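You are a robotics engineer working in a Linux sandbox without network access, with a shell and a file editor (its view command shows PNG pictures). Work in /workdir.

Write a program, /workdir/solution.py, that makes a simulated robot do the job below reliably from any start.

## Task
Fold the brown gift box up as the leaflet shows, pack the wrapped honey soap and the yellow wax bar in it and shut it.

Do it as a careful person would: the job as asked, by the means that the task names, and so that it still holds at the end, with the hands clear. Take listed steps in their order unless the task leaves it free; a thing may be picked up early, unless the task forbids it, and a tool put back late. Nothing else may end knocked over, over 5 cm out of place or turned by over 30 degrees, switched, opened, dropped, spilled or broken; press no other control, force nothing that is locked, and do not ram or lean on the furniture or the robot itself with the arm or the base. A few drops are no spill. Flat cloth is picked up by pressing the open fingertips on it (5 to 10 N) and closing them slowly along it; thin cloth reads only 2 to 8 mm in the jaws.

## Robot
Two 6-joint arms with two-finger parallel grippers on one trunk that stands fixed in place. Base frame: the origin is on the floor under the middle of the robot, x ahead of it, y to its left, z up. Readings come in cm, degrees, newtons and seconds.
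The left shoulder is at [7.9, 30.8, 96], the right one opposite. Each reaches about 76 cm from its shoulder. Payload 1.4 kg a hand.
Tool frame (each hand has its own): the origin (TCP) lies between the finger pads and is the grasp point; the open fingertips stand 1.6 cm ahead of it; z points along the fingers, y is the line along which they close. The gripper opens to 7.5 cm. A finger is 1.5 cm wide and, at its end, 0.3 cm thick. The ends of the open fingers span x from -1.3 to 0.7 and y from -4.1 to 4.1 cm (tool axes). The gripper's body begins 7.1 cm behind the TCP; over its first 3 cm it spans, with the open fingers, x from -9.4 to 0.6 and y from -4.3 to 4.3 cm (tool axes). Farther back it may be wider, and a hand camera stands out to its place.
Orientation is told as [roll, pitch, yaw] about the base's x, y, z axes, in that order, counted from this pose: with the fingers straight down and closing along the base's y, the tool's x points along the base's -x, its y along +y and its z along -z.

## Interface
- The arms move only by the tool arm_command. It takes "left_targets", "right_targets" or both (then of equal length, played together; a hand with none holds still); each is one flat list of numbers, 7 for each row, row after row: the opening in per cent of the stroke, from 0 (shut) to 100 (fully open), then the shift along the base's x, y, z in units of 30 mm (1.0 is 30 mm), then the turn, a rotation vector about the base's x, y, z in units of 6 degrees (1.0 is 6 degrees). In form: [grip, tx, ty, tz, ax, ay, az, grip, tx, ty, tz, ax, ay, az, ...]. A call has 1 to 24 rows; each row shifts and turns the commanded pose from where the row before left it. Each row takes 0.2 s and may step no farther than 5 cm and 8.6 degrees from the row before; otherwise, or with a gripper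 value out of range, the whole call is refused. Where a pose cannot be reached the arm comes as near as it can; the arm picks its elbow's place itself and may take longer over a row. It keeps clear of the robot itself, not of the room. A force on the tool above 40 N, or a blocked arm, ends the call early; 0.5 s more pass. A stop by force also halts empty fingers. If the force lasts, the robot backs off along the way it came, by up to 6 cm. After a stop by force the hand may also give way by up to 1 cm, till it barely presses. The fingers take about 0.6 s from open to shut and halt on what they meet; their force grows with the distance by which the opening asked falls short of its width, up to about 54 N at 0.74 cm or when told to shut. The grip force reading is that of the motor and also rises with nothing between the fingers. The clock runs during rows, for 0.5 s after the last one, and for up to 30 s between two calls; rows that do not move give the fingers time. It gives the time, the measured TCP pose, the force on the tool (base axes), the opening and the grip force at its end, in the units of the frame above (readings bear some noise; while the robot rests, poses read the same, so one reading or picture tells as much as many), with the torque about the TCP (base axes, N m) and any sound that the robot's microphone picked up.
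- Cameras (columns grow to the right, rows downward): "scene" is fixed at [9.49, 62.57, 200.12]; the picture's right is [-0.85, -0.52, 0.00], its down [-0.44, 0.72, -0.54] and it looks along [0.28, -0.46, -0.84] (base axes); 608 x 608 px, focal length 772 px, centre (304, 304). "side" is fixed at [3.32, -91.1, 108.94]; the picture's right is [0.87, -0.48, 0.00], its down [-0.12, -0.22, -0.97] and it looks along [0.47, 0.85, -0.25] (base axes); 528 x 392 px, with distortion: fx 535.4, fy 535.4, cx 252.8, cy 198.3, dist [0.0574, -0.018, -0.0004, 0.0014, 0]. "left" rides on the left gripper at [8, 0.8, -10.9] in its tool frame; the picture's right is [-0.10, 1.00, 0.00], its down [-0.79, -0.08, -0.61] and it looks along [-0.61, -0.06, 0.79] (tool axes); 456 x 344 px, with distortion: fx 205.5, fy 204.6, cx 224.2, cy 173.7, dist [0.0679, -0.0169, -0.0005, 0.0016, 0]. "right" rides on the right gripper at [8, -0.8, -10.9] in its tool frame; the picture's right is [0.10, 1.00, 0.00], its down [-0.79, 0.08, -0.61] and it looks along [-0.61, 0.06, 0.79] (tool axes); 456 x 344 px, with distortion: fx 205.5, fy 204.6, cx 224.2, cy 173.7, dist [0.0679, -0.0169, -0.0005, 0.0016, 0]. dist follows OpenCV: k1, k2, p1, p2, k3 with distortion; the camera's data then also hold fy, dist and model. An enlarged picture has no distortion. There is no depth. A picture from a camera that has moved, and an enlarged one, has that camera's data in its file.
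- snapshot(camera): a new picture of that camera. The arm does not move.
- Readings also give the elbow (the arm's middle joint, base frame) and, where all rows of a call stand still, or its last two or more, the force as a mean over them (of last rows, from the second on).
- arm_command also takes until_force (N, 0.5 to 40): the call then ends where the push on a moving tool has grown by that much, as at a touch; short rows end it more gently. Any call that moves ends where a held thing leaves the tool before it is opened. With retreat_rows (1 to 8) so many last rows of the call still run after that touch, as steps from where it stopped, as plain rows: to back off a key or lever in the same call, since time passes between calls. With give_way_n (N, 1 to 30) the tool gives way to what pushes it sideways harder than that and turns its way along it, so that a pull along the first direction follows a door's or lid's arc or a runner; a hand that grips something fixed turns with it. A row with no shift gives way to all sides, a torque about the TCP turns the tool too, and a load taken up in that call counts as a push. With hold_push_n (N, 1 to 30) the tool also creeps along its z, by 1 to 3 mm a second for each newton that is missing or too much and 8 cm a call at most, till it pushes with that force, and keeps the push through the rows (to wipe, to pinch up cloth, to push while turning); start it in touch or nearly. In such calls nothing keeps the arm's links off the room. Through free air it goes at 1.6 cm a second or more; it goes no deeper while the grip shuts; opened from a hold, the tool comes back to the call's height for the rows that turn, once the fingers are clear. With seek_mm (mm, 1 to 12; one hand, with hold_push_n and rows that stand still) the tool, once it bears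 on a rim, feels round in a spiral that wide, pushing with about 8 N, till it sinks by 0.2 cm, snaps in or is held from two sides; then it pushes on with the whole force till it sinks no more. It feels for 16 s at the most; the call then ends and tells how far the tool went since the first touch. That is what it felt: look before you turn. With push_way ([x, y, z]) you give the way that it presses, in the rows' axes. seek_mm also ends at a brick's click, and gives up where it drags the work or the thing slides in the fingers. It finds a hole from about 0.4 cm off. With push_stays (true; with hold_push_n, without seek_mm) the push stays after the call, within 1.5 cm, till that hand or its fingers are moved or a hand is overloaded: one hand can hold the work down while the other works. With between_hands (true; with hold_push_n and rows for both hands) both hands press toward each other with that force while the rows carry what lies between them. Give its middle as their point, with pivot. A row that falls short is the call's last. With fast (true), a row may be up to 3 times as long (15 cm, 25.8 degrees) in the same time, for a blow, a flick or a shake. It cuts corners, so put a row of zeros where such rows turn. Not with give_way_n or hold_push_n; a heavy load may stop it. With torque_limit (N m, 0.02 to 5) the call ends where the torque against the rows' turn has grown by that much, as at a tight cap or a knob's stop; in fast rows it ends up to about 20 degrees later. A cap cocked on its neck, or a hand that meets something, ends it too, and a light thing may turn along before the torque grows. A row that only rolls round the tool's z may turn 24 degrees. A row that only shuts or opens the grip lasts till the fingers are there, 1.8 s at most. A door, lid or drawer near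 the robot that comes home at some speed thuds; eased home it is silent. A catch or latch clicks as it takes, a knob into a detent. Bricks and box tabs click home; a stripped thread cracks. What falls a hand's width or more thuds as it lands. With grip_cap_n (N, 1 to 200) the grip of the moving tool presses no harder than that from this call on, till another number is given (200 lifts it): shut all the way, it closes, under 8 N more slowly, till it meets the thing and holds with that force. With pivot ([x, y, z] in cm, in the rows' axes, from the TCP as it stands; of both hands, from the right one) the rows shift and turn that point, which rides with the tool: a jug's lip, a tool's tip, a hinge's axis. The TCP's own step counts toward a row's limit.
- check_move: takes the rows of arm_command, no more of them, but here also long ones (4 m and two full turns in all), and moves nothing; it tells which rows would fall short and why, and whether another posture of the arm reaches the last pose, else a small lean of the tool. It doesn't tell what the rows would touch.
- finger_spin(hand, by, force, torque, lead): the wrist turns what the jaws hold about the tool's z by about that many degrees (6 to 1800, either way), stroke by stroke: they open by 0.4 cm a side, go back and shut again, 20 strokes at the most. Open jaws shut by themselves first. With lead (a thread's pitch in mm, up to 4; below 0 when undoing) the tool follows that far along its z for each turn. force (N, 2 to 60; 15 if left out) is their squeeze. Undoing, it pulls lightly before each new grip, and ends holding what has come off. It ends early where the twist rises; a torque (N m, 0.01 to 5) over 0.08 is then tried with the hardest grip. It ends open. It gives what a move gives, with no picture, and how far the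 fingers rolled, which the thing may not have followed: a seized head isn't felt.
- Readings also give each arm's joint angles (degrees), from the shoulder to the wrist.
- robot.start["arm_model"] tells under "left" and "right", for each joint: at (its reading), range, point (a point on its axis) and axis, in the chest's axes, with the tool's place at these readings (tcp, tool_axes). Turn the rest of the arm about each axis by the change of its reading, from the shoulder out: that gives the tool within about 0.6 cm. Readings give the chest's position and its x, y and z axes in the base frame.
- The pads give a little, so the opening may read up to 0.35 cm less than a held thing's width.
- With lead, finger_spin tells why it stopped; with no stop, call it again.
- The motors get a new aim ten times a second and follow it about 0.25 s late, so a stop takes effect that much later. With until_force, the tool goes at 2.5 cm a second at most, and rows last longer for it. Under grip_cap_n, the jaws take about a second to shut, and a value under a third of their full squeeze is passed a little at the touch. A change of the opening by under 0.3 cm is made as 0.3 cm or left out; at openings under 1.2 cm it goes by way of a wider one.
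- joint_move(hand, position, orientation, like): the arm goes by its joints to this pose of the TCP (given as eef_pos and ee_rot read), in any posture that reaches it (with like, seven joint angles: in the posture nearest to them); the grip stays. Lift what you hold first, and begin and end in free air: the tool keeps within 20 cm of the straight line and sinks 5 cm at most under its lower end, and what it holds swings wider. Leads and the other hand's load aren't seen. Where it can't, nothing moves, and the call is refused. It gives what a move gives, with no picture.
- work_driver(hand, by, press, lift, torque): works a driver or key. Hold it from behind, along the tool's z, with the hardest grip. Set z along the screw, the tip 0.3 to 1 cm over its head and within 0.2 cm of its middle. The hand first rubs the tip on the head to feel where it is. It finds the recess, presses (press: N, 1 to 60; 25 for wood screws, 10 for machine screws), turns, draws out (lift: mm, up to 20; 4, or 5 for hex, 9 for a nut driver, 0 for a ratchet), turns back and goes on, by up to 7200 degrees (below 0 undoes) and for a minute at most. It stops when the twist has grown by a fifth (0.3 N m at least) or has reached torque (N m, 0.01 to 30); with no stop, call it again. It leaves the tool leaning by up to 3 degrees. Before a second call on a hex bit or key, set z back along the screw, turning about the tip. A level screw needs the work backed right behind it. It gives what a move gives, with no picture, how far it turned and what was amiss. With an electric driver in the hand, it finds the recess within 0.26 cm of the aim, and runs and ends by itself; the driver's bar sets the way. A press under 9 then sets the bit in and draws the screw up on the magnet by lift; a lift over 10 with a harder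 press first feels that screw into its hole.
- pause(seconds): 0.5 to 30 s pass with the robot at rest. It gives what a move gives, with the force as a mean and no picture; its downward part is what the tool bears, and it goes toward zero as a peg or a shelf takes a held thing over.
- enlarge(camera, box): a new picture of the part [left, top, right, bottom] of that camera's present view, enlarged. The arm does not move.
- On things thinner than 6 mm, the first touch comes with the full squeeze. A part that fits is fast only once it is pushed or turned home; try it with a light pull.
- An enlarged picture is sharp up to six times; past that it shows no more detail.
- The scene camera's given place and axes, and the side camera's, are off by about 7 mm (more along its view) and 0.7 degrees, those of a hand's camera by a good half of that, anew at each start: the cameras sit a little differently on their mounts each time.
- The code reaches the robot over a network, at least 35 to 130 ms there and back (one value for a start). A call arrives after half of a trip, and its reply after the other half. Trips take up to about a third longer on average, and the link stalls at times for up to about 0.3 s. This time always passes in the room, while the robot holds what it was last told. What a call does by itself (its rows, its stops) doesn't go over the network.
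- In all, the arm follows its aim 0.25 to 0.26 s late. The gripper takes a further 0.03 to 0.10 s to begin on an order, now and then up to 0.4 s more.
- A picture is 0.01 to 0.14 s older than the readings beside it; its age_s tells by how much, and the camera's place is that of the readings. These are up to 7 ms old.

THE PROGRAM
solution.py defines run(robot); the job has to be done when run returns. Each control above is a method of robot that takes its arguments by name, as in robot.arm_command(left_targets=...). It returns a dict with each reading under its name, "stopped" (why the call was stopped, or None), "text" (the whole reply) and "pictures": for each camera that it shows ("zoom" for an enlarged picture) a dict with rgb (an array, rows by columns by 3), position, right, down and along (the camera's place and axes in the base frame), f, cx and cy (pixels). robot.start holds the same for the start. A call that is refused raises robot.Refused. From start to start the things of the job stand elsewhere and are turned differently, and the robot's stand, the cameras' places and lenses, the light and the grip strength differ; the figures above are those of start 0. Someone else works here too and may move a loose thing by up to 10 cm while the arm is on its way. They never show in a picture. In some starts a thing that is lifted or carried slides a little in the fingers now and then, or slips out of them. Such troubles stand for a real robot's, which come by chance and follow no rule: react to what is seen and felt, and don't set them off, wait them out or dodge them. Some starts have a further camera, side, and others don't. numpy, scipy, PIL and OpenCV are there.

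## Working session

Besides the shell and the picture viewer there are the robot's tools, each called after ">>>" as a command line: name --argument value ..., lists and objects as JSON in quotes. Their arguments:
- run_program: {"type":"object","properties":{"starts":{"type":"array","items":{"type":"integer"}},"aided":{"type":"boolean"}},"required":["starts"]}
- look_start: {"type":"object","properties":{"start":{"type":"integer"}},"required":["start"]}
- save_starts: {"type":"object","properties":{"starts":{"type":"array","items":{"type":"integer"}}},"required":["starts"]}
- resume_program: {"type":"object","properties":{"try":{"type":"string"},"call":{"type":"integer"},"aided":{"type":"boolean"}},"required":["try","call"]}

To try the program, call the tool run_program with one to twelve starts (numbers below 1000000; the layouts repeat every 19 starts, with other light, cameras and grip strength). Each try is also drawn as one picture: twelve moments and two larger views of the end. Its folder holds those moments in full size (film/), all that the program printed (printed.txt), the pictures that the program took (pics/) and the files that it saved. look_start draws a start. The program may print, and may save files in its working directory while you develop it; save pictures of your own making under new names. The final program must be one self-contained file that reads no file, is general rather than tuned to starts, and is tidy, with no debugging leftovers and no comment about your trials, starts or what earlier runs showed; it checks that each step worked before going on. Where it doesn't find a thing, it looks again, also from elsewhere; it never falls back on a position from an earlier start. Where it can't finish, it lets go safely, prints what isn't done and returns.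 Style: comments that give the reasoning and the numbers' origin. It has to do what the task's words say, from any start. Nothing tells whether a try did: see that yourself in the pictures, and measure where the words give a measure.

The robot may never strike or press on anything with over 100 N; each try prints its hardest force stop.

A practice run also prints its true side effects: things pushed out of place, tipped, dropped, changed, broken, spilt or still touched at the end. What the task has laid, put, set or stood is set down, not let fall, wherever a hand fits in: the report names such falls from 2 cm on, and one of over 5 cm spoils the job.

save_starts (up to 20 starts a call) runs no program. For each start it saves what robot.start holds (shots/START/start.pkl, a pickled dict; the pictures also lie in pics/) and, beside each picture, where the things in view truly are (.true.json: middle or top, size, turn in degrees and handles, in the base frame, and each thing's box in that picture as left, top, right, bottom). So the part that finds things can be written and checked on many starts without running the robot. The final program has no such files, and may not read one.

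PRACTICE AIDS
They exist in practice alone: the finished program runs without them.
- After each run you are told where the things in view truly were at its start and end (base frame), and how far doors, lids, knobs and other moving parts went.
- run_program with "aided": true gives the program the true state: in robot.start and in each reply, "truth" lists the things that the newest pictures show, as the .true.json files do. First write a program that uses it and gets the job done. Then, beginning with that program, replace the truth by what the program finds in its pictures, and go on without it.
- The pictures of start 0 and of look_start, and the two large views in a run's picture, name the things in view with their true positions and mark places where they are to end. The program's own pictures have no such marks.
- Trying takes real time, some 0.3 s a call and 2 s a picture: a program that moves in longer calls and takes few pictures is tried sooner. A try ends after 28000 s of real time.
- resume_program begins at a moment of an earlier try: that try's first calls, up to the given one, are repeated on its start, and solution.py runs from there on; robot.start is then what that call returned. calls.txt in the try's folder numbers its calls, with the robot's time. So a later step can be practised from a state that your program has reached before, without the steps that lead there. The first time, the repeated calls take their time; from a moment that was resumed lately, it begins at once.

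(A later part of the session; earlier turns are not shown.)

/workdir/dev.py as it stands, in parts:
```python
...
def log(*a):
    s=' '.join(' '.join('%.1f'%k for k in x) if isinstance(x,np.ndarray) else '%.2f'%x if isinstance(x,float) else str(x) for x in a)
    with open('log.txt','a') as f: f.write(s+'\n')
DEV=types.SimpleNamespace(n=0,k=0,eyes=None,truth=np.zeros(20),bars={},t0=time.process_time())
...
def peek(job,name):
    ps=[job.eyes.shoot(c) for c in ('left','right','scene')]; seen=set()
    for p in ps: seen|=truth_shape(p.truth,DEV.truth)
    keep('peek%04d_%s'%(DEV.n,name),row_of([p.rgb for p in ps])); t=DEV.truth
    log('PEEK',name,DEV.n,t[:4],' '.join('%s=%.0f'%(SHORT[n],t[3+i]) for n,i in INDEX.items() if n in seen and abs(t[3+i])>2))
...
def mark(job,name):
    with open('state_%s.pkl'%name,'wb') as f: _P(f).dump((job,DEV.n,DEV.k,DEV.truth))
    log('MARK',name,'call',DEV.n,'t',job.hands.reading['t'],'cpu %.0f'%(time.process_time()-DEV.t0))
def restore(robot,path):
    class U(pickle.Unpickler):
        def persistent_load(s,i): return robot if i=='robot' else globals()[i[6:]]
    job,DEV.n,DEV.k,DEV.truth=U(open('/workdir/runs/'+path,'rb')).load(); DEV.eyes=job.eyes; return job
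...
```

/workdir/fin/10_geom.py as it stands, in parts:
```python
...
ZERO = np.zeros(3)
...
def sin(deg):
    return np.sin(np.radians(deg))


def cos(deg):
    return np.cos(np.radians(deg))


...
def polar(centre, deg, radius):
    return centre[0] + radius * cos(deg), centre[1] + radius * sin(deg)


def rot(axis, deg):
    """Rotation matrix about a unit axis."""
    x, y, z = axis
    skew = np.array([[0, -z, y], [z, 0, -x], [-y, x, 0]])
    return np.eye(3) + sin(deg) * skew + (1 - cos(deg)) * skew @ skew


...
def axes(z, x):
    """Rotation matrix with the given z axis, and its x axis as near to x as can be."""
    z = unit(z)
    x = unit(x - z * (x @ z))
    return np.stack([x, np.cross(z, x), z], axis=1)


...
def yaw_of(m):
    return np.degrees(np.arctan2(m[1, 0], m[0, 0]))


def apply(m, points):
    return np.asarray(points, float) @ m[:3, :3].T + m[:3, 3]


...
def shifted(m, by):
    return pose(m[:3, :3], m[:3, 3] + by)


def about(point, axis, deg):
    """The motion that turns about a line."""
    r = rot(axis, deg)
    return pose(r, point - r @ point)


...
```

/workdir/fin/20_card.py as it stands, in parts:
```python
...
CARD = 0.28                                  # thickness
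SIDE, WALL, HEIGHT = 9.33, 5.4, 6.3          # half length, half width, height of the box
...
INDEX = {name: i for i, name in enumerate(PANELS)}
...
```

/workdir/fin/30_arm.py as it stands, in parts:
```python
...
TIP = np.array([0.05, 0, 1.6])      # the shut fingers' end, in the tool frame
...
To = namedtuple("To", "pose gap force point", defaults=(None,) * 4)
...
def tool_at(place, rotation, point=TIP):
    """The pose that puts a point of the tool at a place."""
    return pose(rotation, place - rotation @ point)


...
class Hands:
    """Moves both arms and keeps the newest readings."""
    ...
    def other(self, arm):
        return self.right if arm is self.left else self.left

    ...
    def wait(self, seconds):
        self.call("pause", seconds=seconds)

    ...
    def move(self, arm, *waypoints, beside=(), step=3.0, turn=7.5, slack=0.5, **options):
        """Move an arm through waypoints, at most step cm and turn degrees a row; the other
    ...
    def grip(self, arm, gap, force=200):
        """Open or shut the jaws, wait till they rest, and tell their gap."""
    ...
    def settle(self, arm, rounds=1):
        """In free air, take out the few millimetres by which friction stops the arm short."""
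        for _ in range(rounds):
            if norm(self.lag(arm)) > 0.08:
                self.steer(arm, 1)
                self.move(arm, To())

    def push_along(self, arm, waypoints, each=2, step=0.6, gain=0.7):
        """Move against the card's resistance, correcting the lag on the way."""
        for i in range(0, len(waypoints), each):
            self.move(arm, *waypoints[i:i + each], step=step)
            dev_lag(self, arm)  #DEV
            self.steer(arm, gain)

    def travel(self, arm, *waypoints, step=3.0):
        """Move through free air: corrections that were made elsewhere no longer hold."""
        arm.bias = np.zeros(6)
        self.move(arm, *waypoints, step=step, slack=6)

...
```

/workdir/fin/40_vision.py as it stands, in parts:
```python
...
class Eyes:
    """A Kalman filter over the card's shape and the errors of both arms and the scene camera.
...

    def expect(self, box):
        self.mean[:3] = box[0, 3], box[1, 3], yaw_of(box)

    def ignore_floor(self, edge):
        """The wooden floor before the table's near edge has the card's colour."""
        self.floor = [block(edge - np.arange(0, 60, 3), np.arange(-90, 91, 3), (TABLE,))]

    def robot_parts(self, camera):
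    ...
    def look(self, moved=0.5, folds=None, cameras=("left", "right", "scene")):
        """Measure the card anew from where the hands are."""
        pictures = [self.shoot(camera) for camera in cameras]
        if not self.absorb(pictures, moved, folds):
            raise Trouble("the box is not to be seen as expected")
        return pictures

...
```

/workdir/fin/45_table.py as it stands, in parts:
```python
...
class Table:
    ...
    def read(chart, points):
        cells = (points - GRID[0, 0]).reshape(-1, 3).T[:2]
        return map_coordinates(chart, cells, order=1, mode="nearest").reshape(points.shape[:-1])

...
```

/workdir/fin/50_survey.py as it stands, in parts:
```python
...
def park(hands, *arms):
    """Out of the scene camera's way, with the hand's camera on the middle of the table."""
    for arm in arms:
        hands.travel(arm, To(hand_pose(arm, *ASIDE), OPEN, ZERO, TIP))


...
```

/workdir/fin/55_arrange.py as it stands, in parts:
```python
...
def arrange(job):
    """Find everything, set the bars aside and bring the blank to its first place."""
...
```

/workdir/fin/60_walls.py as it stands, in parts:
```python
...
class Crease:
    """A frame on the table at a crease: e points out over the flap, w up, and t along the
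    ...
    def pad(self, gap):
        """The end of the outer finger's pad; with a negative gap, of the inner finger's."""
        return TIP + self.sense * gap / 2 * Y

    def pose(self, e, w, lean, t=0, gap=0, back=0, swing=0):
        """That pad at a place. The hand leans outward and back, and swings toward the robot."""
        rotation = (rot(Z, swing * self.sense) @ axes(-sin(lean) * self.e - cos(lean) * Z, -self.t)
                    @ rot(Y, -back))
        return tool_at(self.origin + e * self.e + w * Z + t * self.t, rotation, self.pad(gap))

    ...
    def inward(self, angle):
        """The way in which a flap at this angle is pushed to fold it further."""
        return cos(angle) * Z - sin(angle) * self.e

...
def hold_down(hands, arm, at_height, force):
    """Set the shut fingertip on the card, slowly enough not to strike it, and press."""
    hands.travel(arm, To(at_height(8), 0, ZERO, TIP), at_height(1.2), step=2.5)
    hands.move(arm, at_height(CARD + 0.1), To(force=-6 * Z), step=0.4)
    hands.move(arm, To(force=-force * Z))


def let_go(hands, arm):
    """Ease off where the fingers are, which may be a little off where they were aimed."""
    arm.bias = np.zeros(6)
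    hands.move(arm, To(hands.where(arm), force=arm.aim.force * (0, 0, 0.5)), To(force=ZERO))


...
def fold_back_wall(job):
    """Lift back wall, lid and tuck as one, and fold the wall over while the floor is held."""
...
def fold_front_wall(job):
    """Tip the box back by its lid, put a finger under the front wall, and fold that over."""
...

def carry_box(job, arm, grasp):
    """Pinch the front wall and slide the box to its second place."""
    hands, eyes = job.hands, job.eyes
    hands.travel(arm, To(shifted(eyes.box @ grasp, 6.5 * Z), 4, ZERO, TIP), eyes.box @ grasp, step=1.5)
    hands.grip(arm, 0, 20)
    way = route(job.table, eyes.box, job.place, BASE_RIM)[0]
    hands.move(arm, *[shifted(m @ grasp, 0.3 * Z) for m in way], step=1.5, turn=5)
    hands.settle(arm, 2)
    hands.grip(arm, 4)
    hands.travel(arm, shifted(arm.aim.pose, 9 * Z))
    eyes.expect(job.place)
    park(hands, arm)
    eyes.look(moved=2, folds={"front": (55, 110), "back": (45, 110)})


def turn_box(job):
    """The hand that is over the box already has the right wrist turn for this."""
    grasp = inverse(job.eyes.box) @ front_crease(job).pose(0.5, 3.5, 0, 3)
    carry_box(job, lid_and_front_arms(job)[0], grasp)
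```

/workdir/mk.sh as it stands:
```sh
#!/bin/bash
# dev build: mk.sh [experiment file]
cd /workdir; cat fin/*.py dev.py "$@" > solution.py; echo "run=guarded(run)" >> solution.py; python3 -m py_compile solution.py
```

```bash
cd /workdir; python3 - <<'EOF'
def sub(f,a,b):
    s=open(f).read(); assert s.count(a)==1,(f,a,s.count(a)); open(f,'w').write(s.replace(a,b))
sub('fin/40_vision.py','''    def expect(self, box):
        self.mean[:3] = box[0, 3], box[1, 3], yaw_of(box)
''','''    def expect(self, box):
        self.mean[:3] = box[0, 3], box[1, 3], yaw_of(box)

    def expect_angles(self, angles):
        for name, angle in angles.items():
            self.mean[3 + INDEX[name]] = angle
''')
sub('fin/60_walls.py','''    crease. The fingers close across the crease."""''' if 0 else 'def carry_box(job, arm, grasp):','def carry_box(job, arm, grasp):')
EOF
cat > fin/65_sides.py <<'EOF'
# ======================================================================================
# Ears and side walls. The lid now points away from the robot, and each hand works on the
# flaps of its own side while the other holds the box.
# ======================================================================================

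LEANING_WALLS = {"front": (55, 110), "back": (45, 110)}


def side_crease(job, arm):
    return Crease(job.eyes.box, (-arm.side * SIDE, 0), (-arm.side, 0))


def fold_ear(job, arm, wall):
    """Push an ear in from outside, low down where the wall is stiff, and on into the box."""
    hands, crease = job.hands, side_crease(job, arm)
    way, lean, swing = (1, 62, 30) if wall == "back" else (-1, 58, 12)

    def at(e, depth, w=1.9):
        return crease.pose(e, w, lean, way * (WALL + 0.13 - depth), swing=swing)

    outside = -2 - 4 * cos(job.eyes.angle(wall))
    hands.travel(arm, To(at(9, outside, 7), 0, ZERO, TIP), at(7, outside), at(3, outside), step=2)
    # The path ends with the ear at about 135 degrees; the push turns with the ear.
    hands.push_along(arm, [
        To(at(e, depth), force=-force * (way * cos(angle) * crease.t + sin(angle) * crease.e))
        for e, depth, angle, force in ((3, 0, 0, 1.5), (3, 1.5, 20, 2), (2, 2.9, 45, 2), (0, 3.1, 80, 2.3),
                                       (-2, 3.1, 100, 2.3), (-3.3, 3.1, 110, 2.3))])
    hands.wait(20)
    arm.bias = np.zeros(6)
    hands.move(arm, To(at(0, 3.1), force=ZERO), at(4, 3.1), at(8, 3, 4), step=1)
    hands.move(arm, at(10, 1, 9))
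    job.eyes.look(folds={f"{arm.name} {wall} ear": (0, 110), **LEANING_WALLS})


def fold_ears(job, arm):
    hands, holder = job.hands, job.hands.other(arm)
    crease = side_crease(job, holder)

    def at(w, e=-6.5):
        return crease.pose(e + 0.4 * w, w, 22, -2.6, back=8)

    hands.travel(holder, To(at(12, 1), 0, ZERO, TIP))
    hold_down(hands, holder, at, 16)
    for wall in ("front", "back"):
        if job.eyes.angle(f"{arm.name} {wall} ear") < 68:
            fold_ear(job, arm, wall)
    let_go(hands, holder)
    hands.move(holder, at(9, -7.5), at(12, 1))
    park(hands, arm, holder)


def front_grasp(arm, wall):
    """In the box's frame: the hand on its own half of the front wall, holding it at an angle."""
    out = -arm.side * X
    return tool_at(4.4 * out + (0, -WALL - 3.6 * cos(wall), 3.7),
                   rot(X, 90 - wall) @ axes(-sin(25) * out - cos(25) * Z, out))


def take_front_wall(job, arm, wall=87):
    """Pinch the front wall; returns the hand's pose with the box flat on the table."""
    hands, box = job.hands, job.eyes.box
    grasp = box @ front_grasp(arm, wall)
    hands.travel(arm, To(shifted(grasp, 7 * Z - 0.7 * box[:3, 1]), 4, ZERO, TIP), step=2.5)
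    hands.move(arm, shifted(grasp, -0.4 * box[:3, 1]), step=1.5)
    hands.settle(arm)
    hands.move(arm, To(grasp, 2))
    if not 0.05 < hands.grip(arm, 0) < 0.6:
        log("pinch gap", hands.gap(arm))  #DEV
    return grasp


def leave_front_wall(hands, arm):
    hands.move(arm, To(force=ZERO))
    hands.grip(arm, 4)
    hands.travel(arm, shifted(arm.aim.pose, 8 * Z), step=1.5)
    park(hands, arm)


def tipped(box, deg):
    """The motion that tips the box about its back edge, raising the front."""
    return about(apply(box, (0, WALL + 0.1, 0)), -box[:3, 0], deg)


def raise_side(job, arm, grasp):
    """The holder tips the box, so that a finger gets under the side flap and can lift it."""
    hands, eyes, holder = job.hands, job.eyes, job.hands.other(arm)
    crease = side_crease(job, arm)

    def at(e, w):
        return crease.pose(e, w, 50, -3.2)

    hands.move(holder, tipped(eyes.box, 12) @ grasp, step=0.5, turn=3)
    hands.travel(arm, To(at(16, 5), 0, ZERO, TIP), step=2.5)
    hands.move(arm, at(15.5, 0.8), step=1.5)
    hands.move(arm, at(11.3, 0.8), step=0.8)
    peek(job, "under")  #DEV
    hands.move(holder, grasp, To(force=-12 * Z), step=0.5, turn=3)
    eyes.look(moved=1, folds={arm.name + " outer": (0, 20), **LEANING_WALLS})
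    crease = side_crease(job, arm)
    hands.push_along(arm, [To(at(*polar((0, 0.1), angle, 11.2)), force=1.3 * crease.inward(angle))
                           for angle in (15, 35, 55, 75, 90)])
    arm.bias = np.zeros(6)
    hands.move(arm, *[To(at(*polar((0, 0.1), angle, 11.2)), force=ZERO) for angle in (70, 50, 35)],
               at(15, 6), at(15, 13), step=1.5)
    eyes.look(folds={arm.name + " outer": (0, 80), **LEANING_WALLS})


def right_back_wall(job, arm):
    """Friction in the crease keeps the back wall anywhere from 60 to 83 degrees. Unless it is
    near the top of that, its ears stand too high for the side walls to be rolled over them."""
    hands, crease = job.hands, side_crease(job, arm)

    def behind_wing(e, angle):
        t, w = polar((WALL + 0.8, 0), angle, 12.5)
        return crease.pose(e, w, 62, t, swing=10)

    low = min(job.eyes.angle("back") - 12, 66)
    hands.travel(arm, To(behind_wing(14, 75), 0, ZERO, TIP), behind_wing(9, low), behind_wing(2.8, low), step=2)
    hands.move(arm, *[behind_wing(2.8, angle) for angle in (70, 80, 93)], step=0.7)
    hands.move(arm, behind_wing(2.8, 75), behind_wing(8, 75), step=1)
    hands.move(arm, crease.pose(16, 12, 50, -3))
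    job.eyes.look(folds=LEANING_WALLS)


def roll_side(job, arm):
    """Stand the side flap up and roll its inner wall over the ears, with the open hand astride
    the wall; then squeeze the two walls together and press them down till the tabs click."""
    hands, crease = job.hands, side_crease(job, arm)

    def at(e, w, lean=50, gap=0):
        # Leaning back as it comes upright keeps the wrist off the lid.
        return crease.pose(e, w, lean, -3, -gap, back=18 * (1 - lean / 50))

    def rolled(angle, radius, lean, gap=None, clear=0):
        """The inner finger on the inner wall at this angle to the table; where no gap is given,
        the outer finger stays just clear of the outer wall."""
        e, w = polar(polar((0, HEIGHT + CARD / 2), min(angle - 20, 160), 0.68), angle, radius)
        e, w = e + CARD / 2 * sin(angle) + 0.3 * (angle < 180), w - CARD / 2 * cos(angle)
        gap, push = gap or clear - e, 3.5 * crease.inward(angle)
        return To(at(e, w, lean, gap), gap, push if angle <= 200 else push * Z, crease.pad(-gap))

    under = min(job.eyes.angle(arm.name + " outer") - 6, 60)
    hands.travel(arm, To(at(16, 12), 0, ZERO, TIP), at(15, 5, 58), at(*polar((0, 0), under, 10.5), 58), step=2)
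    hands.push_along(arm, [To(at(*polar((0, 0.1), angle, 11)), force=1.1 * crease.inward(angle))
                           for angle in (max(55, under + 8), 75, 90, 98)])
    hands.push_along(arm, [rolled(120, 4.5, 40, 2), rolled(140, 4.5, 28, 4), rolled(160, 4.3, 14, 6),
                           rolled(180, 4.2, 4, 6.2)])
    hands.push_along(arm, [rolled(angle, radius, 0, clear=clear) for angle, radius, clear in (
        (195, 4.1, 1), (210, 4, 0.6), (225, 3.9, 0.3), (240, 3.9, 0.14), (252, 4, 0.14))], each=1)
    peek(job, "die")  #DEV
    # The finished wall is 0.96 thick. The tabs rub on the floor and get there in jerks.
    hands.move(arm, To(at(-0.82, 2.6, 0, 0.96), 1.6, ZERO, crease.pad(-0.96)))
    for _ in range(4):
        gap = hands.grip(arm, 0)
        log("die gap", gap)  #DEV
        if gap < 1.02:
            break
        hands.grip(arm, gap + 0.6)
    hands.grip(arm, 0, 10)
    hands.move(arm, To(force=-21 * Z))
    hands.move(arm, To(force=ZERO))
    hands.grip(arm, 3)
    hands.travel(arm, at(-1.8, 9, 0, 3), step=1)
    park(hands, arm)
    outer, top, inner = (f"{arm.name} {name}" for name in ("outer", "top", "inner"))
    job.eyes.expect_angles({outer: 90, top: 83, inner: 97})
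    job.eyes.look(moved=1, folds={outer: (30, 95), inner: (30, 100), **LEANING_WALLS})


def fold_side(job, arm):
    hands, eyes, holder = job.hands, job.eyes, job.hands.other(arm)
    grasp = take_front_wall(job, holder)
    if eyes.angle(arm.name + " outer") < 20:
        raise_side(job, arm, grasp)
    else:
        hands.move(holder, To(force=-12 * Z))
    if eyes.angle("back") < 79:
        right_back_wall(job, arm)
    roll_side(job, arm)
    leave_front_wall(hands, holder)
    eyes.look(moved=1, folds={arm.name + " outer": (30, 95), **LEANING_WALLS})


EOF
cat > exp/f4.py <<'EOF'
class Job: pass
def which(robot,name):
    import glob
    p=np.array(robot.start['left_joint angles']); best=None
    for f in sorted(glob.glob('/workdir/runs/*/state_%s.pkl'%name))[::-1][:40]:
        try: j=restore(robot,f[14:])
        except Exception: continue
        if abs(j.hands.reading['t']-robot.start['t'])<.02 and np.abs(np.array(j.hands.reading['left_joint angles'])-p).max()<.11: return j
def run(robot):
    if robot.start['t']>1: job=which(robot,'B')
    else:
        job=Job(); job.hands=Hands(robot); job.eyes=DEV.eyes=Eyes(job.hands)
        arrange(job); mark(job,'A')
        fold_back_wall(job); fold_front_wall(job); turn_box(job); mark(job,'B')
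    h=job.hands
    for a in (h.right,h.left): fold_ears(job,a)
    job.eyes.look(folds=LEANING_WALLS); mark(job,'ears')
    fold_side(job,h.right); mark(job,'right')
    fold_side(job,h.left); mark(job,'tray')
EOF
./mk.sh exp/f4.py
```

```text
(no output)
```

>>> run_program --starts '[1,5,11,16]' --aided true

```text
start 1: the program ran to its end; ended at 752 s after 439 calls; force stops 0; side effects: none; picture: runs/069_start1/film.png
truly, at the start (base frame, cm): brown gift box middle [35.6, -8.9, 74.1], turned -98.0 degrees; wrapped honey soap middle [48.4, 18.2, 75.0], turned 131.0 degrees; brown gift box inside top [36.0, -9.0, 74.3], turned -98.0 degrees; yellow wax bar middle [48.1, -35.0, 74.8], turned -161.0 degrees; brown gift box right inner wall middle [33.0, -28.2, 74.1], turned to 0.0 degrees (shut 90.0, open 0.0); brown gift box left inner wall middle [38.2, 10.3, 74.1], turned to 0.0 degrees (shut 90.0, open 0.0); brown gift box right wall top middle [33.4, -24.8, 74.1], turned to 0.0 degrees (shut 90.0, open 0.0); brown gift box left wall top middle [37.7, 6.9, 74.1], turned to 0.0 degrees (shut 90.0, open 0.0); brown gift box right outer wall middle [33.9, -21.3, 74.1], turned to -0.0 degrees (shut 90.0, open 0.0); brown gift box left front ear middle [28.8, 3.5, 74.1], turned to -0.0 degrees (shut 90.0, open 0.0); brown gift box right front ear middle [25.7, -19.1, 74.1], turned to -0.0 degrees (shut 90.0, open 0.0); brown gift box right back ear middle [42.4, -21.3, 74.1], turned to 0.0 degrees (shut 90.0, open 0.0); brown gift box left outer wall middle [37.3, 3.5, 74.1], turned to -0.0 degrees (shut 90.0, open 0.0)
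truly, at the end (base frame, cm): brown gift box middle [35.8, -2.4, 74.1], turned -80.0 degrees; wrapped honey soap middle [39.9, 38.5, 75.0], turned -180.0 degrees; brown gift box inside top [36.1, -2.3, 74.3], turned -80.0 degrees; yellow wax bar middle [40.0, -39.0, 74.8], turned -180.0 degrees; brown gift box left lid wing middle [42.9, 9.5, 85.1], turned to 0.2 degrees (shut 90.0, open 0.0); brown gift box left inner wall middle [32.5, 16.7, 74.3], turned to -0.0 degrees (shut 90.0, open 0.0); brown gift box right inner wall middle [39.0, -21.5, 74.2], turned to 0.0 degrees (shut 90.0, open 0.0); brown gift box left wall top middle [33.1, 13.4, 74.2], turned to -0.0 degrees (shut 90.0, open 0.0); brown gift box right front ear middle [31.8, -14.6, 77.1], turned to -1.3 degrees (shut 90.0, open 0.0); brown gift box left back ear middle [40.1, 9.9, 77.0], turned to -0.7 degrees (shut 90.0, open 0.0); brown gift box right wall top middle [38.4, -18.2, 74.2], turned to 0.1 degrees (shut 90.0, open 0.0); brown gift box left outer wall middle [33.7, 9.9, 74.2], turned to 0.7 degrees (shut 90.0, open 0.0); brown gift box right lid wing middle [46.3, -11.3, 85.1], turned to 0.3 degrees (shut 90.0, open 0.0); brown gift box right outer wall middle [37.8, -14.7, 74.2], turned to 0.2 degrees (shut 90.0, open 0.0); brown gift box left front ear middle [28.0, 7.8, 77.1], turned to -1.2 degrees (shut 90.0, open 0.0); brown gift box right back ear middle [43.9, -12.6, 77.0], turned to -0.7 degrees (shut 90.0, open 0.0)
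truly, parts that move: brown gift box right inner wall turns from 90 (shut) to 0 (open) degrees: 0 at the start, -0.1 to 0 on the way, 0 at the end; brown gift box left inner wall turns from 90 (shut) to 0 (open) degrees: 0 at the start, 0 to 0 on the way, -0 at the end; brown gift box right wall top turns from 90 (shut) to 0 (open) degrees: 0 at the start, -0.2 to 0.1 on the way, 0.1 at the end; brown gift box left wall top turns from 90 (shut) to 0 (open) degrees: 0 at the start, 0 to 0 on the way, -0 at the end; brown gift box right outer wall turns from 90 (shut) to 0 (open) degrees: -0 at the start, -0.2 to 0.3 on the way, 0.2 at the end; brown gift box left front ear turns from 90 (shut) to 0 (open) degrees: -0 at the start, -4 to 0.1 on the way, -1.2 at the end; brown gift box right front ear turns from 90 (shut) to 0 (open) degrees: -0 at the start, -4 to 0.1 on the way, -1.3 at the end; brown gift box right back ear turns from 90 (shut) to 0 (open) degrees: 0 at the start, -12.4 to 0.2 on the way, -0.7 at the end

start 5: the program ran to its end; ended at 341 s after 237 calls; force stops 0; side effects: gate box flap is still touched; picture: runs/069_start5/film.png
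truly, at the start (base frame, cm): brown gift box middle [55.5, 0.4, 74.1], turned 64.0 degrees; wrapped honey soap middle [54.9, 22.2, 75.0], turned 21.0 degrees; brown gift box inside top [55.1, 0.5, 74.3], turned 64.0 degrees; yellow wax bar middle [42.7, -31.6, 74.8], turned 129.0 degrees; brown gift box left lid wing middle [35.6, -1.7, 74.1], turned to 0.0 degrees (shut 90.0, open 0.0); brown gift box left back ear middle [42.9, -6.2, 74.1], turned to 0.0 degrees (shut 90.0, open 0.0); brown gift box left inner wall middle [47.0, -17.1, 74.1], turned to 0.0 degrees (shut 90.0, open 0.0); brown gift box left wall top middle [48.5, -14.0, 74.1], turned to 0.0 degrees (shut 90.0, open 0.0); brown gift box left outer wall middle [50.0, -10.9, 74.1], turned to -0.0 degrees (shut 90.0, open 0.0); brown gift box lid middle [40.2, 7.8, 74.1], turned to -0.0 degrees (shut 90.0, open 0.0); brown gift box back wall middle [47.8, 4.1, 74.1], turned to -0.0 degrees (shut 90.0, open 0.0); brown gift box tuck flap middle [33.0, 11.3, 74.1], turned to -0.0 degrees (shut 90.0, open 0.0); brown gift box left front ear middle [58.1, -13.5, 74.1], turned to -0.0 degrees (shut 90.0, open 0.0); brown gift box right lid wing middle [44.8, 17.2, 74.1], turned to 0.0 degrees (shut 90.0, open 0.0); brown gift box front wall middle [63.1, -3.3, 74.1], turned to 0.0 degrees (shut 90.0, open 0.0); brown gift box right back ear middle [52.9, 14.3, 74.1], turned to 0.0 degrees (shut 90.0, open 0.0)
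truly, at the end (base frame, cm): brown gift box middle [34.2, -0.4, 74.8], turned 6.0 degrees; wrapped honey soap middle [39.1, 38.8, 75.0], turned 0.0 degrees; brown gift box inside top [34.1, 0.1, 74.9], turned 6.0 degrees; yellow wax bar middle [39.8, -38.7, 74.8], turned 180.0 degrees; brown gift box tuck flap middle [32.8, 13.0, 91.8], turned to 19.3 degrees (shut 90.0, open 0.0); brown gift box front wall middle [35.1, -8.8, 75.9], turned to 0.2 degrees (shut 90.0, open 0.0); brown gift box lid middle [33.1, 10.2, 84.4], turned to 0.2 degrees (shut 90.0, open 0.0); brown gift box left front ear middle [23.7, -9.8, 75.8], turned to 0.1 degrees (shut 90.0, open 0.0); brown gift box right lid wing middle [43.5, 11.3, 84.5], turned to 0.4 degrees (shut 90.0, open 0.0); brown gift box left lid wing middle [22.6, 9.1, 84.4], turned to 0.1 degrees (shut 90.0, open 0.0); brown gift box right front ear middle [46.4, -7.5, 75.9], turned to 0.0 degrees (shut 90.0, open 0.0); brown gift box back wall middle [33.5, 6.4, 77.0], turned to 69.7 degrees (shut 90.0, open 0.0); brown gift box left outer wall middle [21.8, -1.7, 74.7], turned to -0.6 degrees (shut 90.0, open 0.0); brown gift box right back ear middle [44.8, 7.6, 76.8], turned to -1.1 degrees (shut 90.0, open 0.0); brown gift box left back ear middle [22.2, 5.2, 76.8], turned to -1.1 degrees (shut 90.0, open 0.0); brown gift box right outer wall middle [46.6, 0.9, 74.8], turned to 0.0 degrees (shut 90.0, open 0.0)
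truly, parts that move: brown gift box left lid wing turns from 90 (shut) to 0 (open) degrees: 0 at the start, 0 to 0.2 on the way, 0.1 at the end; brown gift box left back ear turns from 90 (shut) to 0 (open) degrees: 0 at the start, -10.2 to 0.1 on the way, -1.1 at the end; brown gift box left inner wall turns from 90 (shut) to 0 (open) degrees: 0 at the start, 0 to 0 on the way, 0 at the end; brown gift box left wall top turns from 90 (shut) to 0 (open) degrees: 0 at the start, 0 to 0 on the way, -0 at the end; brown gift box left outer wall turns from 90 (shut) to 0 (open) degrees: -0 at the start, -0.6 to -0 on the way, -0.6 at the end; brown gift box lid turns from 90 (shut) to 0 (open) degrees: -0 at the start, -0.1 to 12.4 on the way, 0.2 at the end; brown gift box back wall turns from 90 (shut) to 0 (open) degrees: -0 at the start, -0.1 to 139.9 on the way, 69.7 at the end; brown gift box tuck flap turns from 90 (shut) to 0 (open) degrees: -0 at the start, -0 to 45.6 on the way, 19.3 at the end

start 11: the program ran to its end; ended at 266 s after 190 calls; force stops 0; side effects: gate box is still touched; gate box flap is still touched; picture: runs/069_start11/film.png
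truly, at the start (base frame, cm): brown gift box middle [48.9, 9.2, 74.1], turned 172.0 degrees; wrapped honey soap middle [34.1, 23.1, 75.0], turned -101.0 degrees; brown gift box inside top [48.8, 8.8, 74.3], turned 172.0 degrees; yellow wax bar middle [34.7, -20.4, 74.8], turned -13.0 degrees; brown gift box right lid wing middle [36.2, -6.2, 74.1], turned to 0.0 degrees (shut 90.0, open 0.0); brown gift box right back ear middle [36.5, 2.4, 74.1], turned to 0.0 degrees (shut 90.0, open 0.0); brown gift box tuck flap middle [45.5, -15.5, 74.1], turned to -0.0 degrees (shut 90.0, open 0.0); brown gift box lid middle [46.6, -7.6, 74.1], turned to -0.0 degrees (shut 90.0, open 0.0); brown gift box back wall middle [47.7, 0.7, 74.1], turned to -0.0 degrees (shut 90.0, open 0.0); brown gift box right front ear middle [38.7, 19.1, 74.1], turned to -0.0 degrees (shut 90.0, open 0.0); brown gift box right wall top middle [33.0, 11.4, 74.1], turned to 0.0 degrees (shut 90.0, open 0.0); brown gift box right outer wall middle [36.5, 10.9, 74.1], turned to -0.0 degrees (shut 90.0, open 0.0); brown gift box right inner wall middle [29.6, 11.8, 74.1], turned to 0.0 degrees (shut 90.0, open 0.0); brown gift box left lid wing middle [57.0, -9.0, 74.1], turned to 0.0 degrees (shut 90.0, open 0.0); brown gift box front wall middle [50.0, 17.7, 74.1], turned to 0.0 degrees (shut 90.0, open 0.0); brown gift box left back ear middle [59.0, -0.6, 74.1], turned to 0.0 degrees (shut 90.0, open 0.0)
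truly, at the end (base frame, cm): brown gift box middle [35.4, -0.6, 74.1], turned 174.0 degrees; wrapped honey soap middle [41.7, 37.9, 75.0], turned -178.0 degrees; brown gift box inside top [35.3, -1.0, 74.3], turned 174.0 degrees; yellow wax bar middle [40.5, -39.5, 74.8], turned -1.0 degrees; brown gift box tuck flap middle [34.5, -9.0, 93.1], turned to 24.5 degrees (shut 90.0, open 0.0); brown gift box front wall middle [36.2, 7.9, 74.2], turned to 0.1 degrees (shut 90.0, open 0.0); brown gift box lid middle [34.5, -9.0, 85.2], turned to 11.6 degrees (shut 90.0, open 0.0); brown gift box back wall middle [34.7, -7.1, 77.1], turned to 69.5 degrees (shut 90.0, open 0.0); brown gift box left front ear middle [47.5, 6.6, 74.2], turned to 0.0 degrees (shut 90.0, open 0.0); brown gift box right front ear middle [24.9, 8.9, 74.2], turned to 0.2 degrees (shut 90.0, open 0.0); brown gift box left outer wall middle [47.8, -1.9, 74.2], turned to 0.0 degrees (shut 90.0, open 0.0); brown gift box right outer wall middle [22.9, 0.7, 74.1], turned to -0.1 degrees (shut 90.0, open 0.0); brown gift box left lid wing middle [45.0, -10.1, 85.3], turned to 0.3 degrees (shut 90.0, open 0.0); brown gift box right lid wing middle [24.0, -7.9, 85.3], turned to 0.1 degrees (shut 90.0, open 0.0); brown gift box left back ear middle [46.0, -8.2, 77.0], turned to 0.2 degrees (shut 90.0, open 0.0); brown gift box right back ear middle [23.4, -5.9, 77.0], turned to 0.1 degrees (shut 90.0, open 0.0)
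truly, parts that move: brown gift box right lid wing turns from 90 (shut) to 0 (open) degrees: 0 at the start, 0 to 0.2 on the way, 0.1 at the end; brown gift box right back ear turns from 90 (shut) to 0 (open) degrees: 0 at the start, 0 to 0.1 on the way, 0.1 at the end; brown gift box tuck flap turns from 90 (shut) to 0 (open) degrees: -0 at the start, -0.1 to 40.5 on the way, 24.5 at the end; brown gift box lid turns from 90 (shut) to 0 (open) degrees: -0 at the start, -0.1 to 12.2 on the way, 11.6 at the end; brown gift box back wall turns from 90 (shut) to 0 (open) degrees: -0 at the start, -0.1 to 69.5 on the way, 69.5 at the end; brown gift box right front ear turns from 90 (shut) to 0 (open) degrees: -0 at the start, -0 to 0.3 on the way, 0.2 at the end; brown gift box right wall top turns from 90 (shut) to 0 (open) degrees: 0 at the start, -0.1 to 0 on the way, -0.1 at the end; brown gift box right outer wall turns from 90 (shut) to 0 (open) degrees: -0 at the start, -0.3 to -0 on the way, -0.1 at the end

start 16: the program ran to its end; ended at 760 s after 417 calls; force stops 0; side effects: gate box front is still touched; gate box left inner is still touched; picture: runs/069_start16/film.png
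truly, at the start (base frame, cm): brown gift box middle [42.6, -4.9, 74.1], turned -51.0 degrees; wrapped honey soap middle [24.4, 34.5, 75.0], turned -150.0 degrees; brown gift box inside top [42.9, -4.6, 74.3], turned -51.0 degrees; yellow wax bar middle [35.3, -30.1, 74.8], turned 12.0 degrees; brown gift box left inner wall middle [30.4, 10.2, 74.1], turned to 0.0 degrees (shut 90.0, open 0.0); brown gift box left wall top middle [32.6, 7.6, 74.1], turned to 0.0 degrees (shut 90.0, open 0.0); brown gift box left outer wall middle [34.8, 4.9, 74.1], turned to -0.0 degrees (shut 90.0, open 0.0); brown gift box left back ear middle [42.0, 9.2, 74.1], turned to 0.0 degrees (shut 90.0, open 0.0); brown gift box left front ear middle [28.9, -1.3, 74.1], turned to -0.0 degrees (shut 90.0, open 0.0); brown gift box front wall middle [36.0, -10.2, 74.1], turned to 0.0 degrees (shut 90.0, open 0.0); brown gift box left lid wing middle [49.2, 13.9, 74.1], turned to 0.0 degrees (shut 90.0, open 0.0); brown gift box right front ear middle [43.2, -19.0, 74.1], turned to -0.0 degrees (shut 90.0, open 0.0); brown gift box back wall middle [49.3, 0.5, 74.1], turned to -0.0 degrees (shut 90.0, open 0.0); brown gift box right outer wall middle [50.4, -14.6, 74.1], turned to -0.0 degrees (shut 90.0, open 0.0); brown gift box lid middle [55.8, 5.7, 74.1], turned to -0.0 degrees (shut 90.0, open 0.0); brown gift box right wall top middle [52.6, -17.3, 74.1], turned to 0.0 degrees (shut 90.0, open 0.0)
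truly, at the end (base frame, cm): brown gift box middle [38.6, -0.4, 74.5], turned -91.0 degrees; wrapped honey soap middle [41.4, 38.5, 75.0], turned 179.0 degrees; brown gift box inside top [39.0, -0.4, 74.6], turned -91.0 degrees; yellow wax bar middle [41.2, -38.8, 74.8], turned -1.0 degrees; brown gift box right front ear middle [35.3, -9.4, 77.3], turned to 89.5 degrees (shut 90.0, open 0.0); brown gift box front wall middle [33.0, -0.3, 77.3], turned to 90.4 degrees (shut 90.0, open 0.0); brown gift box left inner wall middle [38.7, 19.0, 75.3], turned to 2.4 degrees (shut 90.0, open 0.0); brown gift box right inner wall middle [38.3, -9.0, 77.7], turned to 95.5 degrees (shut 90.0, open 0.0); brown gift box right wall top middle [38.1, -9.4, 80.8], turned to 83.8 degrees (shut 90.0, open 0.0); brown gift box right outer wall middle [38.3, -9.7, 77.6], turned to 89.6 degrees (shut 90.0, open 0.0); brown gift box left wall top middle [38.7, 15.6, 74.8], turned to 2.7 degrees (shut 90.0, open 0.0); brown gift box right back ear middle [41.4, -9.4, 77.7], turned to 89.5 degrees (shut 90.0, open 0.0); brown gift box left outer wall middle [38.7, 12.1, 74.6], turned to 3.0 degrees (shut 90.0, open 0.0); brown gift box back wall middle [43.9, -0.4, 77.9], turned to 87.8 degrees (shut 90.0, open 0.0); brown gift box lid middle [43.7, -0.4, 86.3], turned to -0.0 degrees (shut 90.0, open 0.0); brown gift box right lid wing middle [43.6, -11.0, 86.3], turned to 1.4 degrees (shut 90.0, open 0.0)
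truly, parts that move: brown gift box left inner wall turns from 90 (shut) to 0 (open) degrees: 0 at the start, 0 to 2.4 on the way, 2.4 at the end; brown gift box left wall top turns from 90 (shut) to 0 (open) degrees: 0 at the start, 0 to 2.7 on the way, 2.7 at the end; brown gift box left outer wall turns from 90 (shut) to 0 (open) degrees: -0 at the start, -0 to 3 on the way, 3 at the end; brown gift box left back ear turns from 90 (shut) to 0 (open) degrees: 0 at the start, -10.3 to 140.6 on the way, 83.7 at the end; brown gift box left front ear turns from 90 (shut) to 0 (open) degrees: -0 at the start, -2.2 to 147.2 on the way, 87.9 at the end; brown gift box front wall turns from 90 (shut) to 0 (open) degrees: 0 at the start, 0 to 135.5 on the way, 90.4 at the end; brown gift box left lid wing turns from 90 (shut) to 0 (open) degrees: 0 at the start, 0 to 0.5 on the way, 0.3 at the end; brown gift box right front ear turns from 90 (shut) to 0 (open) degrees: -0 at the start, -2.2 to 145.6 on the way, 89.5 at the end
```

```bash
cd /workdir; for s in 1 16; do echo == $s; sed -n '/MARK B/,$p' runs/069_start$s/log.txt | grep -v '^ *File\|\^\^\^' | cut -c1-170 | tail -42; done; for s in 5 11; do echo == $s; grep -v '^ *File\|\^\^\^' runs/069_start$s/log.txt | tail -7| cut -c1-170; done
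```

```text
== 1
fit71 c314 lrs q0.87/638 box 37.2 -1.1 -89 (err 0.3 0.4 0) front=74 back=70 Rin=6[-0]
MARK ears call 314 t 581.70 cpu 20
pinch gap 0.00
PEEK under 326 39.9 -4.0 -87.0 0.0 front=62 back=71
fit72 c330 lrs q0.92/472 box 37.4 -2.3 -80 (err 0.4 0.4 0) front=59[62] back=72[71] Rou=-0[0]
  lag 331 r 18.5 -3.2 6.5 | -3.4 0.1 -3.1
  lag 332 r 12.2 -3.2 10.9 | -0.8 0.5 -0.9
  >> 334 right hand out of reach, approached as far as the arm can: row 18 (row 18: joint 4 at its end (1 is at the shoulder); short by 0.6 cm and 0.0 degrees)
fit73 c337 lrs q0.90/413 box 37.1 -2.3 -79 (err 0.3 0.3 -0) front=64[65] back=71[72] Rou=-1
  >> 338 right hand out of reach, approached as far as the arm can: row 2 (row 2: joint 4 at its end (1 is at the shoulder); short by 1.9 cm and 2.0 degrees)
  >> 340 right hand out of reach, approached as far as the arm can: row 6 (row 6: joint 4 at its end (1 is at the shoulder); short by 1.0 cm and 0.0 degrees)
  >> 341 right hand out of reach, approached as far as the arm can: row 1 (row 1: joint 4 at its end (1 is at the shoulder); short by 1.1 cm and 1.0 degrees)
fit74 c344 lrs q0.88/484 box 36.9 -2.3 -79 (err 0.2 0.3 0) front=66[65] back=70[72]
  lag 347 r 12.2 -3.0 10.7 | -3.5 3.6 -3.7
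  lag 348 r 7.8 -3.0 11.0 | -0.5 1.6 -1.0
  lag 349 r 5.9 -3.0 10.0 | 1.0 0.4 -1.0
  lag 350 r 4.5 -3.0 6.8 | 0.3 0.9 -0.2
  lag 351 r 4.7 -3.0 5.7 | -0.4 0.8 0.4
PEEK die 358 36.6 -2.6 -78.0 0.0 front=65 back=72
die gap 0.00
fit75 c369 lrs q0.80/415 box 36.5 -2.2 -81 (err 0.3 0.4 -1) front=64[65] back=71[71] Rou=90[-0] Rin=97
fit76 c376 lrs q0.86/683 box 36.5 -2.3 -80 (err 0.3 0.3 -0) front=66 back=69 Rou=26[-0] Rto=83[0] Rin=98[0]
MARK right call 376 t 665.70 cpu 25
PEEK under 389 36.0 -2.4 -80.0 4.0 front=95 back=72
fit77 c393 lrs q0.81/457 box 36.0 -2.1 -81 (err 0.3 0.4 0) front=86[86] back=71[72] Rou=27[0] Rto=83[0] Rin=99[0] Lou=1[1]
  lag 394 l -18.5 -3.2 6.5 | 2.1 -1.9 -3.0
  lag 395 l -12.2 -3.2 10.9 | 0.2 -0.2 -0.9
fit78 c400 lrs q0.85/477 box 35.9 -2.0 -80 (err 0.2 0.5 1) front=86[86] back=70[72] Rou=22[0] Rto=85[0] Rin=100[0] Lou=1[1]
fit79 c407 lrs q0.84/485 box 35.9 -2.0 -80 (err 0.2 0.5 1) front=86[86] back=70[72] Rou=20[0] Rto=85[0] Rin=102[0]
  lag 410 l -12.2 -3.0 10.7 | 2.1 -1.9 -2.8
  lag 411 l -7.8 -3.0 11.0 | 0.5 -0.3 -0.6
  lag 412 l -5.9 -3.0 10.0 | 0.9 0.6 -0.2
  lag 413 l -4.5 -3.0 6.8 | 1.7 1.1 0.1
  lag 414 l -4.7 -3.0 5.7 | 1.3 0.7 0.4
PEEK die 421 35.7 -2.5 -81.0 0.0 front=86 back=72
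die gap 0.00
  >> 425 left hand out of reach, approached as far as the arm can: row 5 (row 5: the arm would meet the robot's body; short by 1.0 cm and 2.0 degrees)
  >> 429 left hand out of reach, approached as far as the arm can: row 11 (row 11: joint 4 at its end (1 is at the shoulder); short by 0.7 cm and 1.0 degrees)
fit80 c432 lrs q0.71/380 box 35.9 -2.1 -80 (err 0.2 0.4 -0) front=86[86] back=71[72] Rou=26[0] Rto=84[0] Rin=101[0] Lou=75[1] Lin=98
fit81 c439 lrs q0.74/663 box 36.0 -2.1 -80 (err 0.2 0.3 -0) front=81 back=71 Rou=28[0] Rto=82[0] Rin=100[0] Lou=30[1] Lto=83[-0] Lin=94[-0]
MARK tray call 439 t 751.50 cpu 30
END calls 439 cpu 30
== 16
MARK B call 279 t 474.60 cpu 16
fit71 c293 lrs q0.95/562 box 37.7 -0.1 -90 (err -0.9 -0.5 0) front=74[75] back=71[71] Rfrea=85[87]
fit72 c303 lrs q0.96/450 box 37.7 -0.1 -90 (err -0.9 -0.5 0) front=74[75] back=74[73] Rbaea=83[84]
fit73 c321 lrs q0.92/461 box 37.7 0.1 -90 (err -0.9 -0.3 0) front=74[75] back=74[73] Lfrea=87[88]
  lag 325 l -6.0 2.4 1.9 | -0.0 -0.6 -0.4
fit74 c331 lrs q0.94/377 box 37.7 0.1 -90 (err -0.9 -0.3 0) front=74[75] back=71[72] Lbaea=82[84]
fit75 c338 lrs q0.96/369 box 37.6 0.0 -90 (err -1.0 -0.4 0) front=75 back=69
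MARK ears call 338 t 651.00 cpu 21
PEEK under 350 38.7 1.4 -89.0 10.0 front=89 back=71 Rfrea=87 Rbaea=84 Rou=2 Lfrea=88 Lbaea=84
fit76 c354 lrs q0.95/430 box 37.7 1.1 -89 (err -1.0 -0.3 -1) front=86[87] back=71[71] Rou=3[4]
fit77 c361 lrs q0.94/473 box 37.7 1.0 -89 (err -0.9 -0.4 -1) front=87[87] back=70[71] Rou=39
fit78 c368 lrs q0.96/473 box 37.7 0.9 -89 (err -0.9 -0.5 -1) front=87[87] back=81[82]
  lag 374 r 4.7 -3.0 5.7 | -0.6 0.1 0.4
PEEK die 381 38.6 1.4 -88.0 0.0 front=87 back=84 Rfrea=89 Rbaea=90 Rou=90 Rto=88 Rin=76 Lfrea=88 Lbaea=84
die gap 0.83
  >> 386 heard: click, click
fit79 c393 lrs q0.89/411 box 37.7 1.0 -89 (err -0.9 -0.4 -1) front=88[87] back=86[88] Rou=77[90] Rin=73[95]
fit80 c400 lrs q0.92/480 box 37.4 0.5 -90 (err -1.0 -0.4 -1) front=88 back=85 Rbaea=82[90] Rou=84[90] Rto=75[84] Rin=77[96]
MARK right call 400 t 739.00 cpu 26
PEEK under 413 38.8 -0.4 -89.0 9.0 front=90 back=88 Rfrea=90 Rbaea=90 Rou=90 Rto=84 Rin=96 Lou=2
fit81 c417 lrs q0.54/246 box 37.7 0.1 -90 (err -0.9 0.5 1 tilt 3) front=99[90] back=99[88] Rbaea=88[90] Rto=74[84] Rin=77[96] Lou=4[3]
fit82 c417 lrs q0.53/254 box 37.7 0.0 -91 (err -0.9 0.4 0 tilt 3) front=97[90] back=99[88] Rou=82[90] Rto=76[84] Rin=77[96] Lou=4[3]
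fit83 c417 lrs q0.54/254 box 37.7 0.0 -91 (err -0.9 0.4 0 tilt 3) front=99[90] back=99[88] Rbaea=88[90] Rou=89[90] Rto=74[84] Rin=77[96] Lou=4[3]
Traceback (most recent call last):
<run_path>.Trouble: the box is not to be seen as expected

END calls 417 cpu 29
== 5
    try: f(robot)
    fold_back_wall(job); fold_front_wall(job); turn_box(job); mark(job,'B')
    eyes.look(folds={"floor": (0, 25), "back": (45, 95)})
    raise Trouble("the box is not to be seen as expected")
<run_path>.Trouble: the box is not to be seen as expected

END calls 237 cpu 16
== 11
    try: f(robot)
    fold_back_wall(job); fold_front_wall(job); turn_box(job); mark(job,'B')
    eyes.look(folds={"back": (0, 100)})
    raise Trouble("the box is not to be seen as expected")
<run_path>.Trouble: the box is not to be seen as expected

END calls 190 cpu 13
```

```bash
cd /workdir; sed -n '/MARK B/,/MARK ears/p' runs/069_start1/log.txt | cut -c1-170; for s in 5 11; do echo == $s; grep '^fit' runs/069_start$s/log.txt | tail -5| cut -c1-170; done; cat V.py | head -40
```

```text
MARK B call 255 t 406.80 cpu 15
  >> 260 right hand out of reach, approached as far as the arm can: row 12 (row 12: the arm would meet the robot's body; short by 0.7 cm and 0.0 degrees)
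  lag 261 r 12.3 -4.0 1.9 | -5.5 -0.9 -4.5
  lag 262 r 9.3 -2.4 1.9 | -1.0 1.8 -1.8
  lag 263 r 6.0 -2.4 1.9 | -0.0 1.9 -1.1
fit67 c269 lrs q0.94/569 box 37.7 -0.3 -90 (err 0.3 0.3 0) front=74[75] back=70[71] Rfrea=-2[-1]
  lag 271 r 12.3 4.0 1.9 | -4.9 1.3 -4.0
  lag 272 r 9.3 2.4 1.9 | -1.5 0.8 -2.4
  lag 273 r 6.0 2.4 1.9 | -0.3 0.1 -1.4
fit68 c279 lrs q0.94/426 box 37.8 -0.3 -90 (err 0.4 0.3 0) front=74[75] back=70[71] Rbaea=-1
  >> 282 right hand out of reach, approached as far as the arm can: row 9 (row 9: joint 4 at its end (1 is at the shoulder); short by 2.6 cm and 7.0 degrees)
  >> 288 left hand out of reach, approached as far as the arm can: row 13 (row 13: the arm would meet the robot's body; short by 0.8 cm and 0.0 degrees)
  lag 289 l -12.3 -4.0 1.9 | 5.5 -0.9 -4.3
  lag 290 l -9.3 -2.4 1.9 | 0.8 1.4 -2.0
  lag 291 l -6.0 -2.4 1.9 | -0.2 1.9 -0.9
fit69 c297 lrs q0.91/660 box 37.7 -0.2 -90 (err 0.4 0.4 0) front=73[75] back=71[71] Lfrea=-5[-1]
  lag 299 l -12.3 4.0 1.9 | 5.0 1.2 -3.8
  lag 300 l -9.3 2.4 1.9 | 1.3 0.5 -2.5
  lag 301 l -6.0 2.4 1.9 | 0.1 -0.0 -1.3
fit70 c307 lrs q0.92/489 box 37.7 -0.2 -90 (err 0.4 0.5 0) front=74[75] back=71[71] Lbaea=-1[-1]
  >> 310 left hand out of reach, approached as far as the arm can: row 8 (row 8: joint 4 at its end (1 is at the shoulder); short by 1.3 cm and 3.0 degrees)
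fit71 c314 lrs q0.87/638 box 37.2 -1.1 -89 (err 0.3 0.4 0) front=74 back=70 Rin=6[-0]
MARK ears call 314 t 581.70 cpu 20
== 5
fit70 c213 lrs q0.85/260 box 34.7 -0.3 5 (err 0.5 0.1 -1) back=73[69] lid=5[12] tuck=19[27]
fit71 c231 lrs q0.89/348 box 34.7 -0.5 6 (err 0.5 -0.1 -0) back=80[82]
fit72 c237 lrs q0.49/351 box 34.7 -0.3 6 (err 0.5 0.1 -0 tilt 7) floor=23 back=83[70]
fit73 c237 lrs q0.49/351 box 34.7 -0.3 5 (err 0.5 0.1 -1 tilt 7) floor=23 back=83[70]
fit74 c237 lrs q0.49/351 box 34.7 -0.3 5 (err 0.5 0.1 -1 tilt 7) floor=23 back=83[70]
== 11
fit60 c166 lrs q0.92/371 box 34.4 -0.0 175 (err -0.9 0.9 1) tuck=7[9]
fit61 c177 lrs q0.93/383 box 34.4 0.2 175 (err -1.0 0.8 1) tuck=16[18]
fit62 c190 lrs q0.49/168 box 34.4 0.2 175 (err -1.0 0.8 1) back=75[70] lid=2[12] tuck=17[25]
fit63 c190 lrs q0.49/168 box 34.4 0.2 175 (err -1.0 0.8 1) back=75[70] lid=2[12] tuck=17[25]
fit64 c190 lrs q0.49/168 box 34.4 0.2 175 (err -1.0 0.8 1) back=75[70] lid=2[12] tuck=17[25]
import glob,pickle,json,time,os
from PIL import Image
for f in sorted(glob.glob('/workdir/fin/*.py'))+['/workdir/dev.py']: exec(compile(open(f).read(),f,'exec'))
np.set_printoptions(precision=2,suppress=True,linewidth=170)
def rundir(run='last'): return sorted(glob.glob('/workdir/runs/*'))[-1] if run=='last' else sorted(glob.glob('/workdir/runs/%s*'%run))[-1]
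def tile(T,cols,S=None):
    if S: T=[cv2.resize(t,(S,int(t.shape[0]*S/t.shape[1])),interpolation=cv2.INTER_AREA) for t in T]
    h=max(t.shape[0] for t in T); w=max(t.shape[1] for t in T); W=np.zeros((h*((len(T)+cols-1)//cols),w*cols,3),np.uint8)
    for i,t in enumerate(T): W[i//cols*h:i//cols*h+t.shape[0],i%cols*w:i%cols*w+t.shape[1]]=t
    Image.fromarray(W).save('/workdir/pics/sheet.png')
def shot(s): return pickle.load(open('/workdir/shots/%d/start.pkl'%s,'rb'))
def shot_truth(s):
    tr={}
    for f in glob.glob(f'/workdir/shots/{s}/pics/*.true.json'):
        for t in json.load(open(f))['things']: tr[t['name']]=t
    return tr
def load_pics(path):
    out=[]
    for d in pickle.load(open(path,'rb')):
        p=Picture(d['camera'],d,lambda e:d['eye'],None); p.clear=np.unpackbits(d['clear'])[:p.light.size].reshape(p.light.shape); p.balance(d['cloth']); out.append(p)
    return out
def view(fs,cols=3,S=None):
    tile([np.array(Image.open(f).convert('RGB')) for f in fs],cols,S)
```

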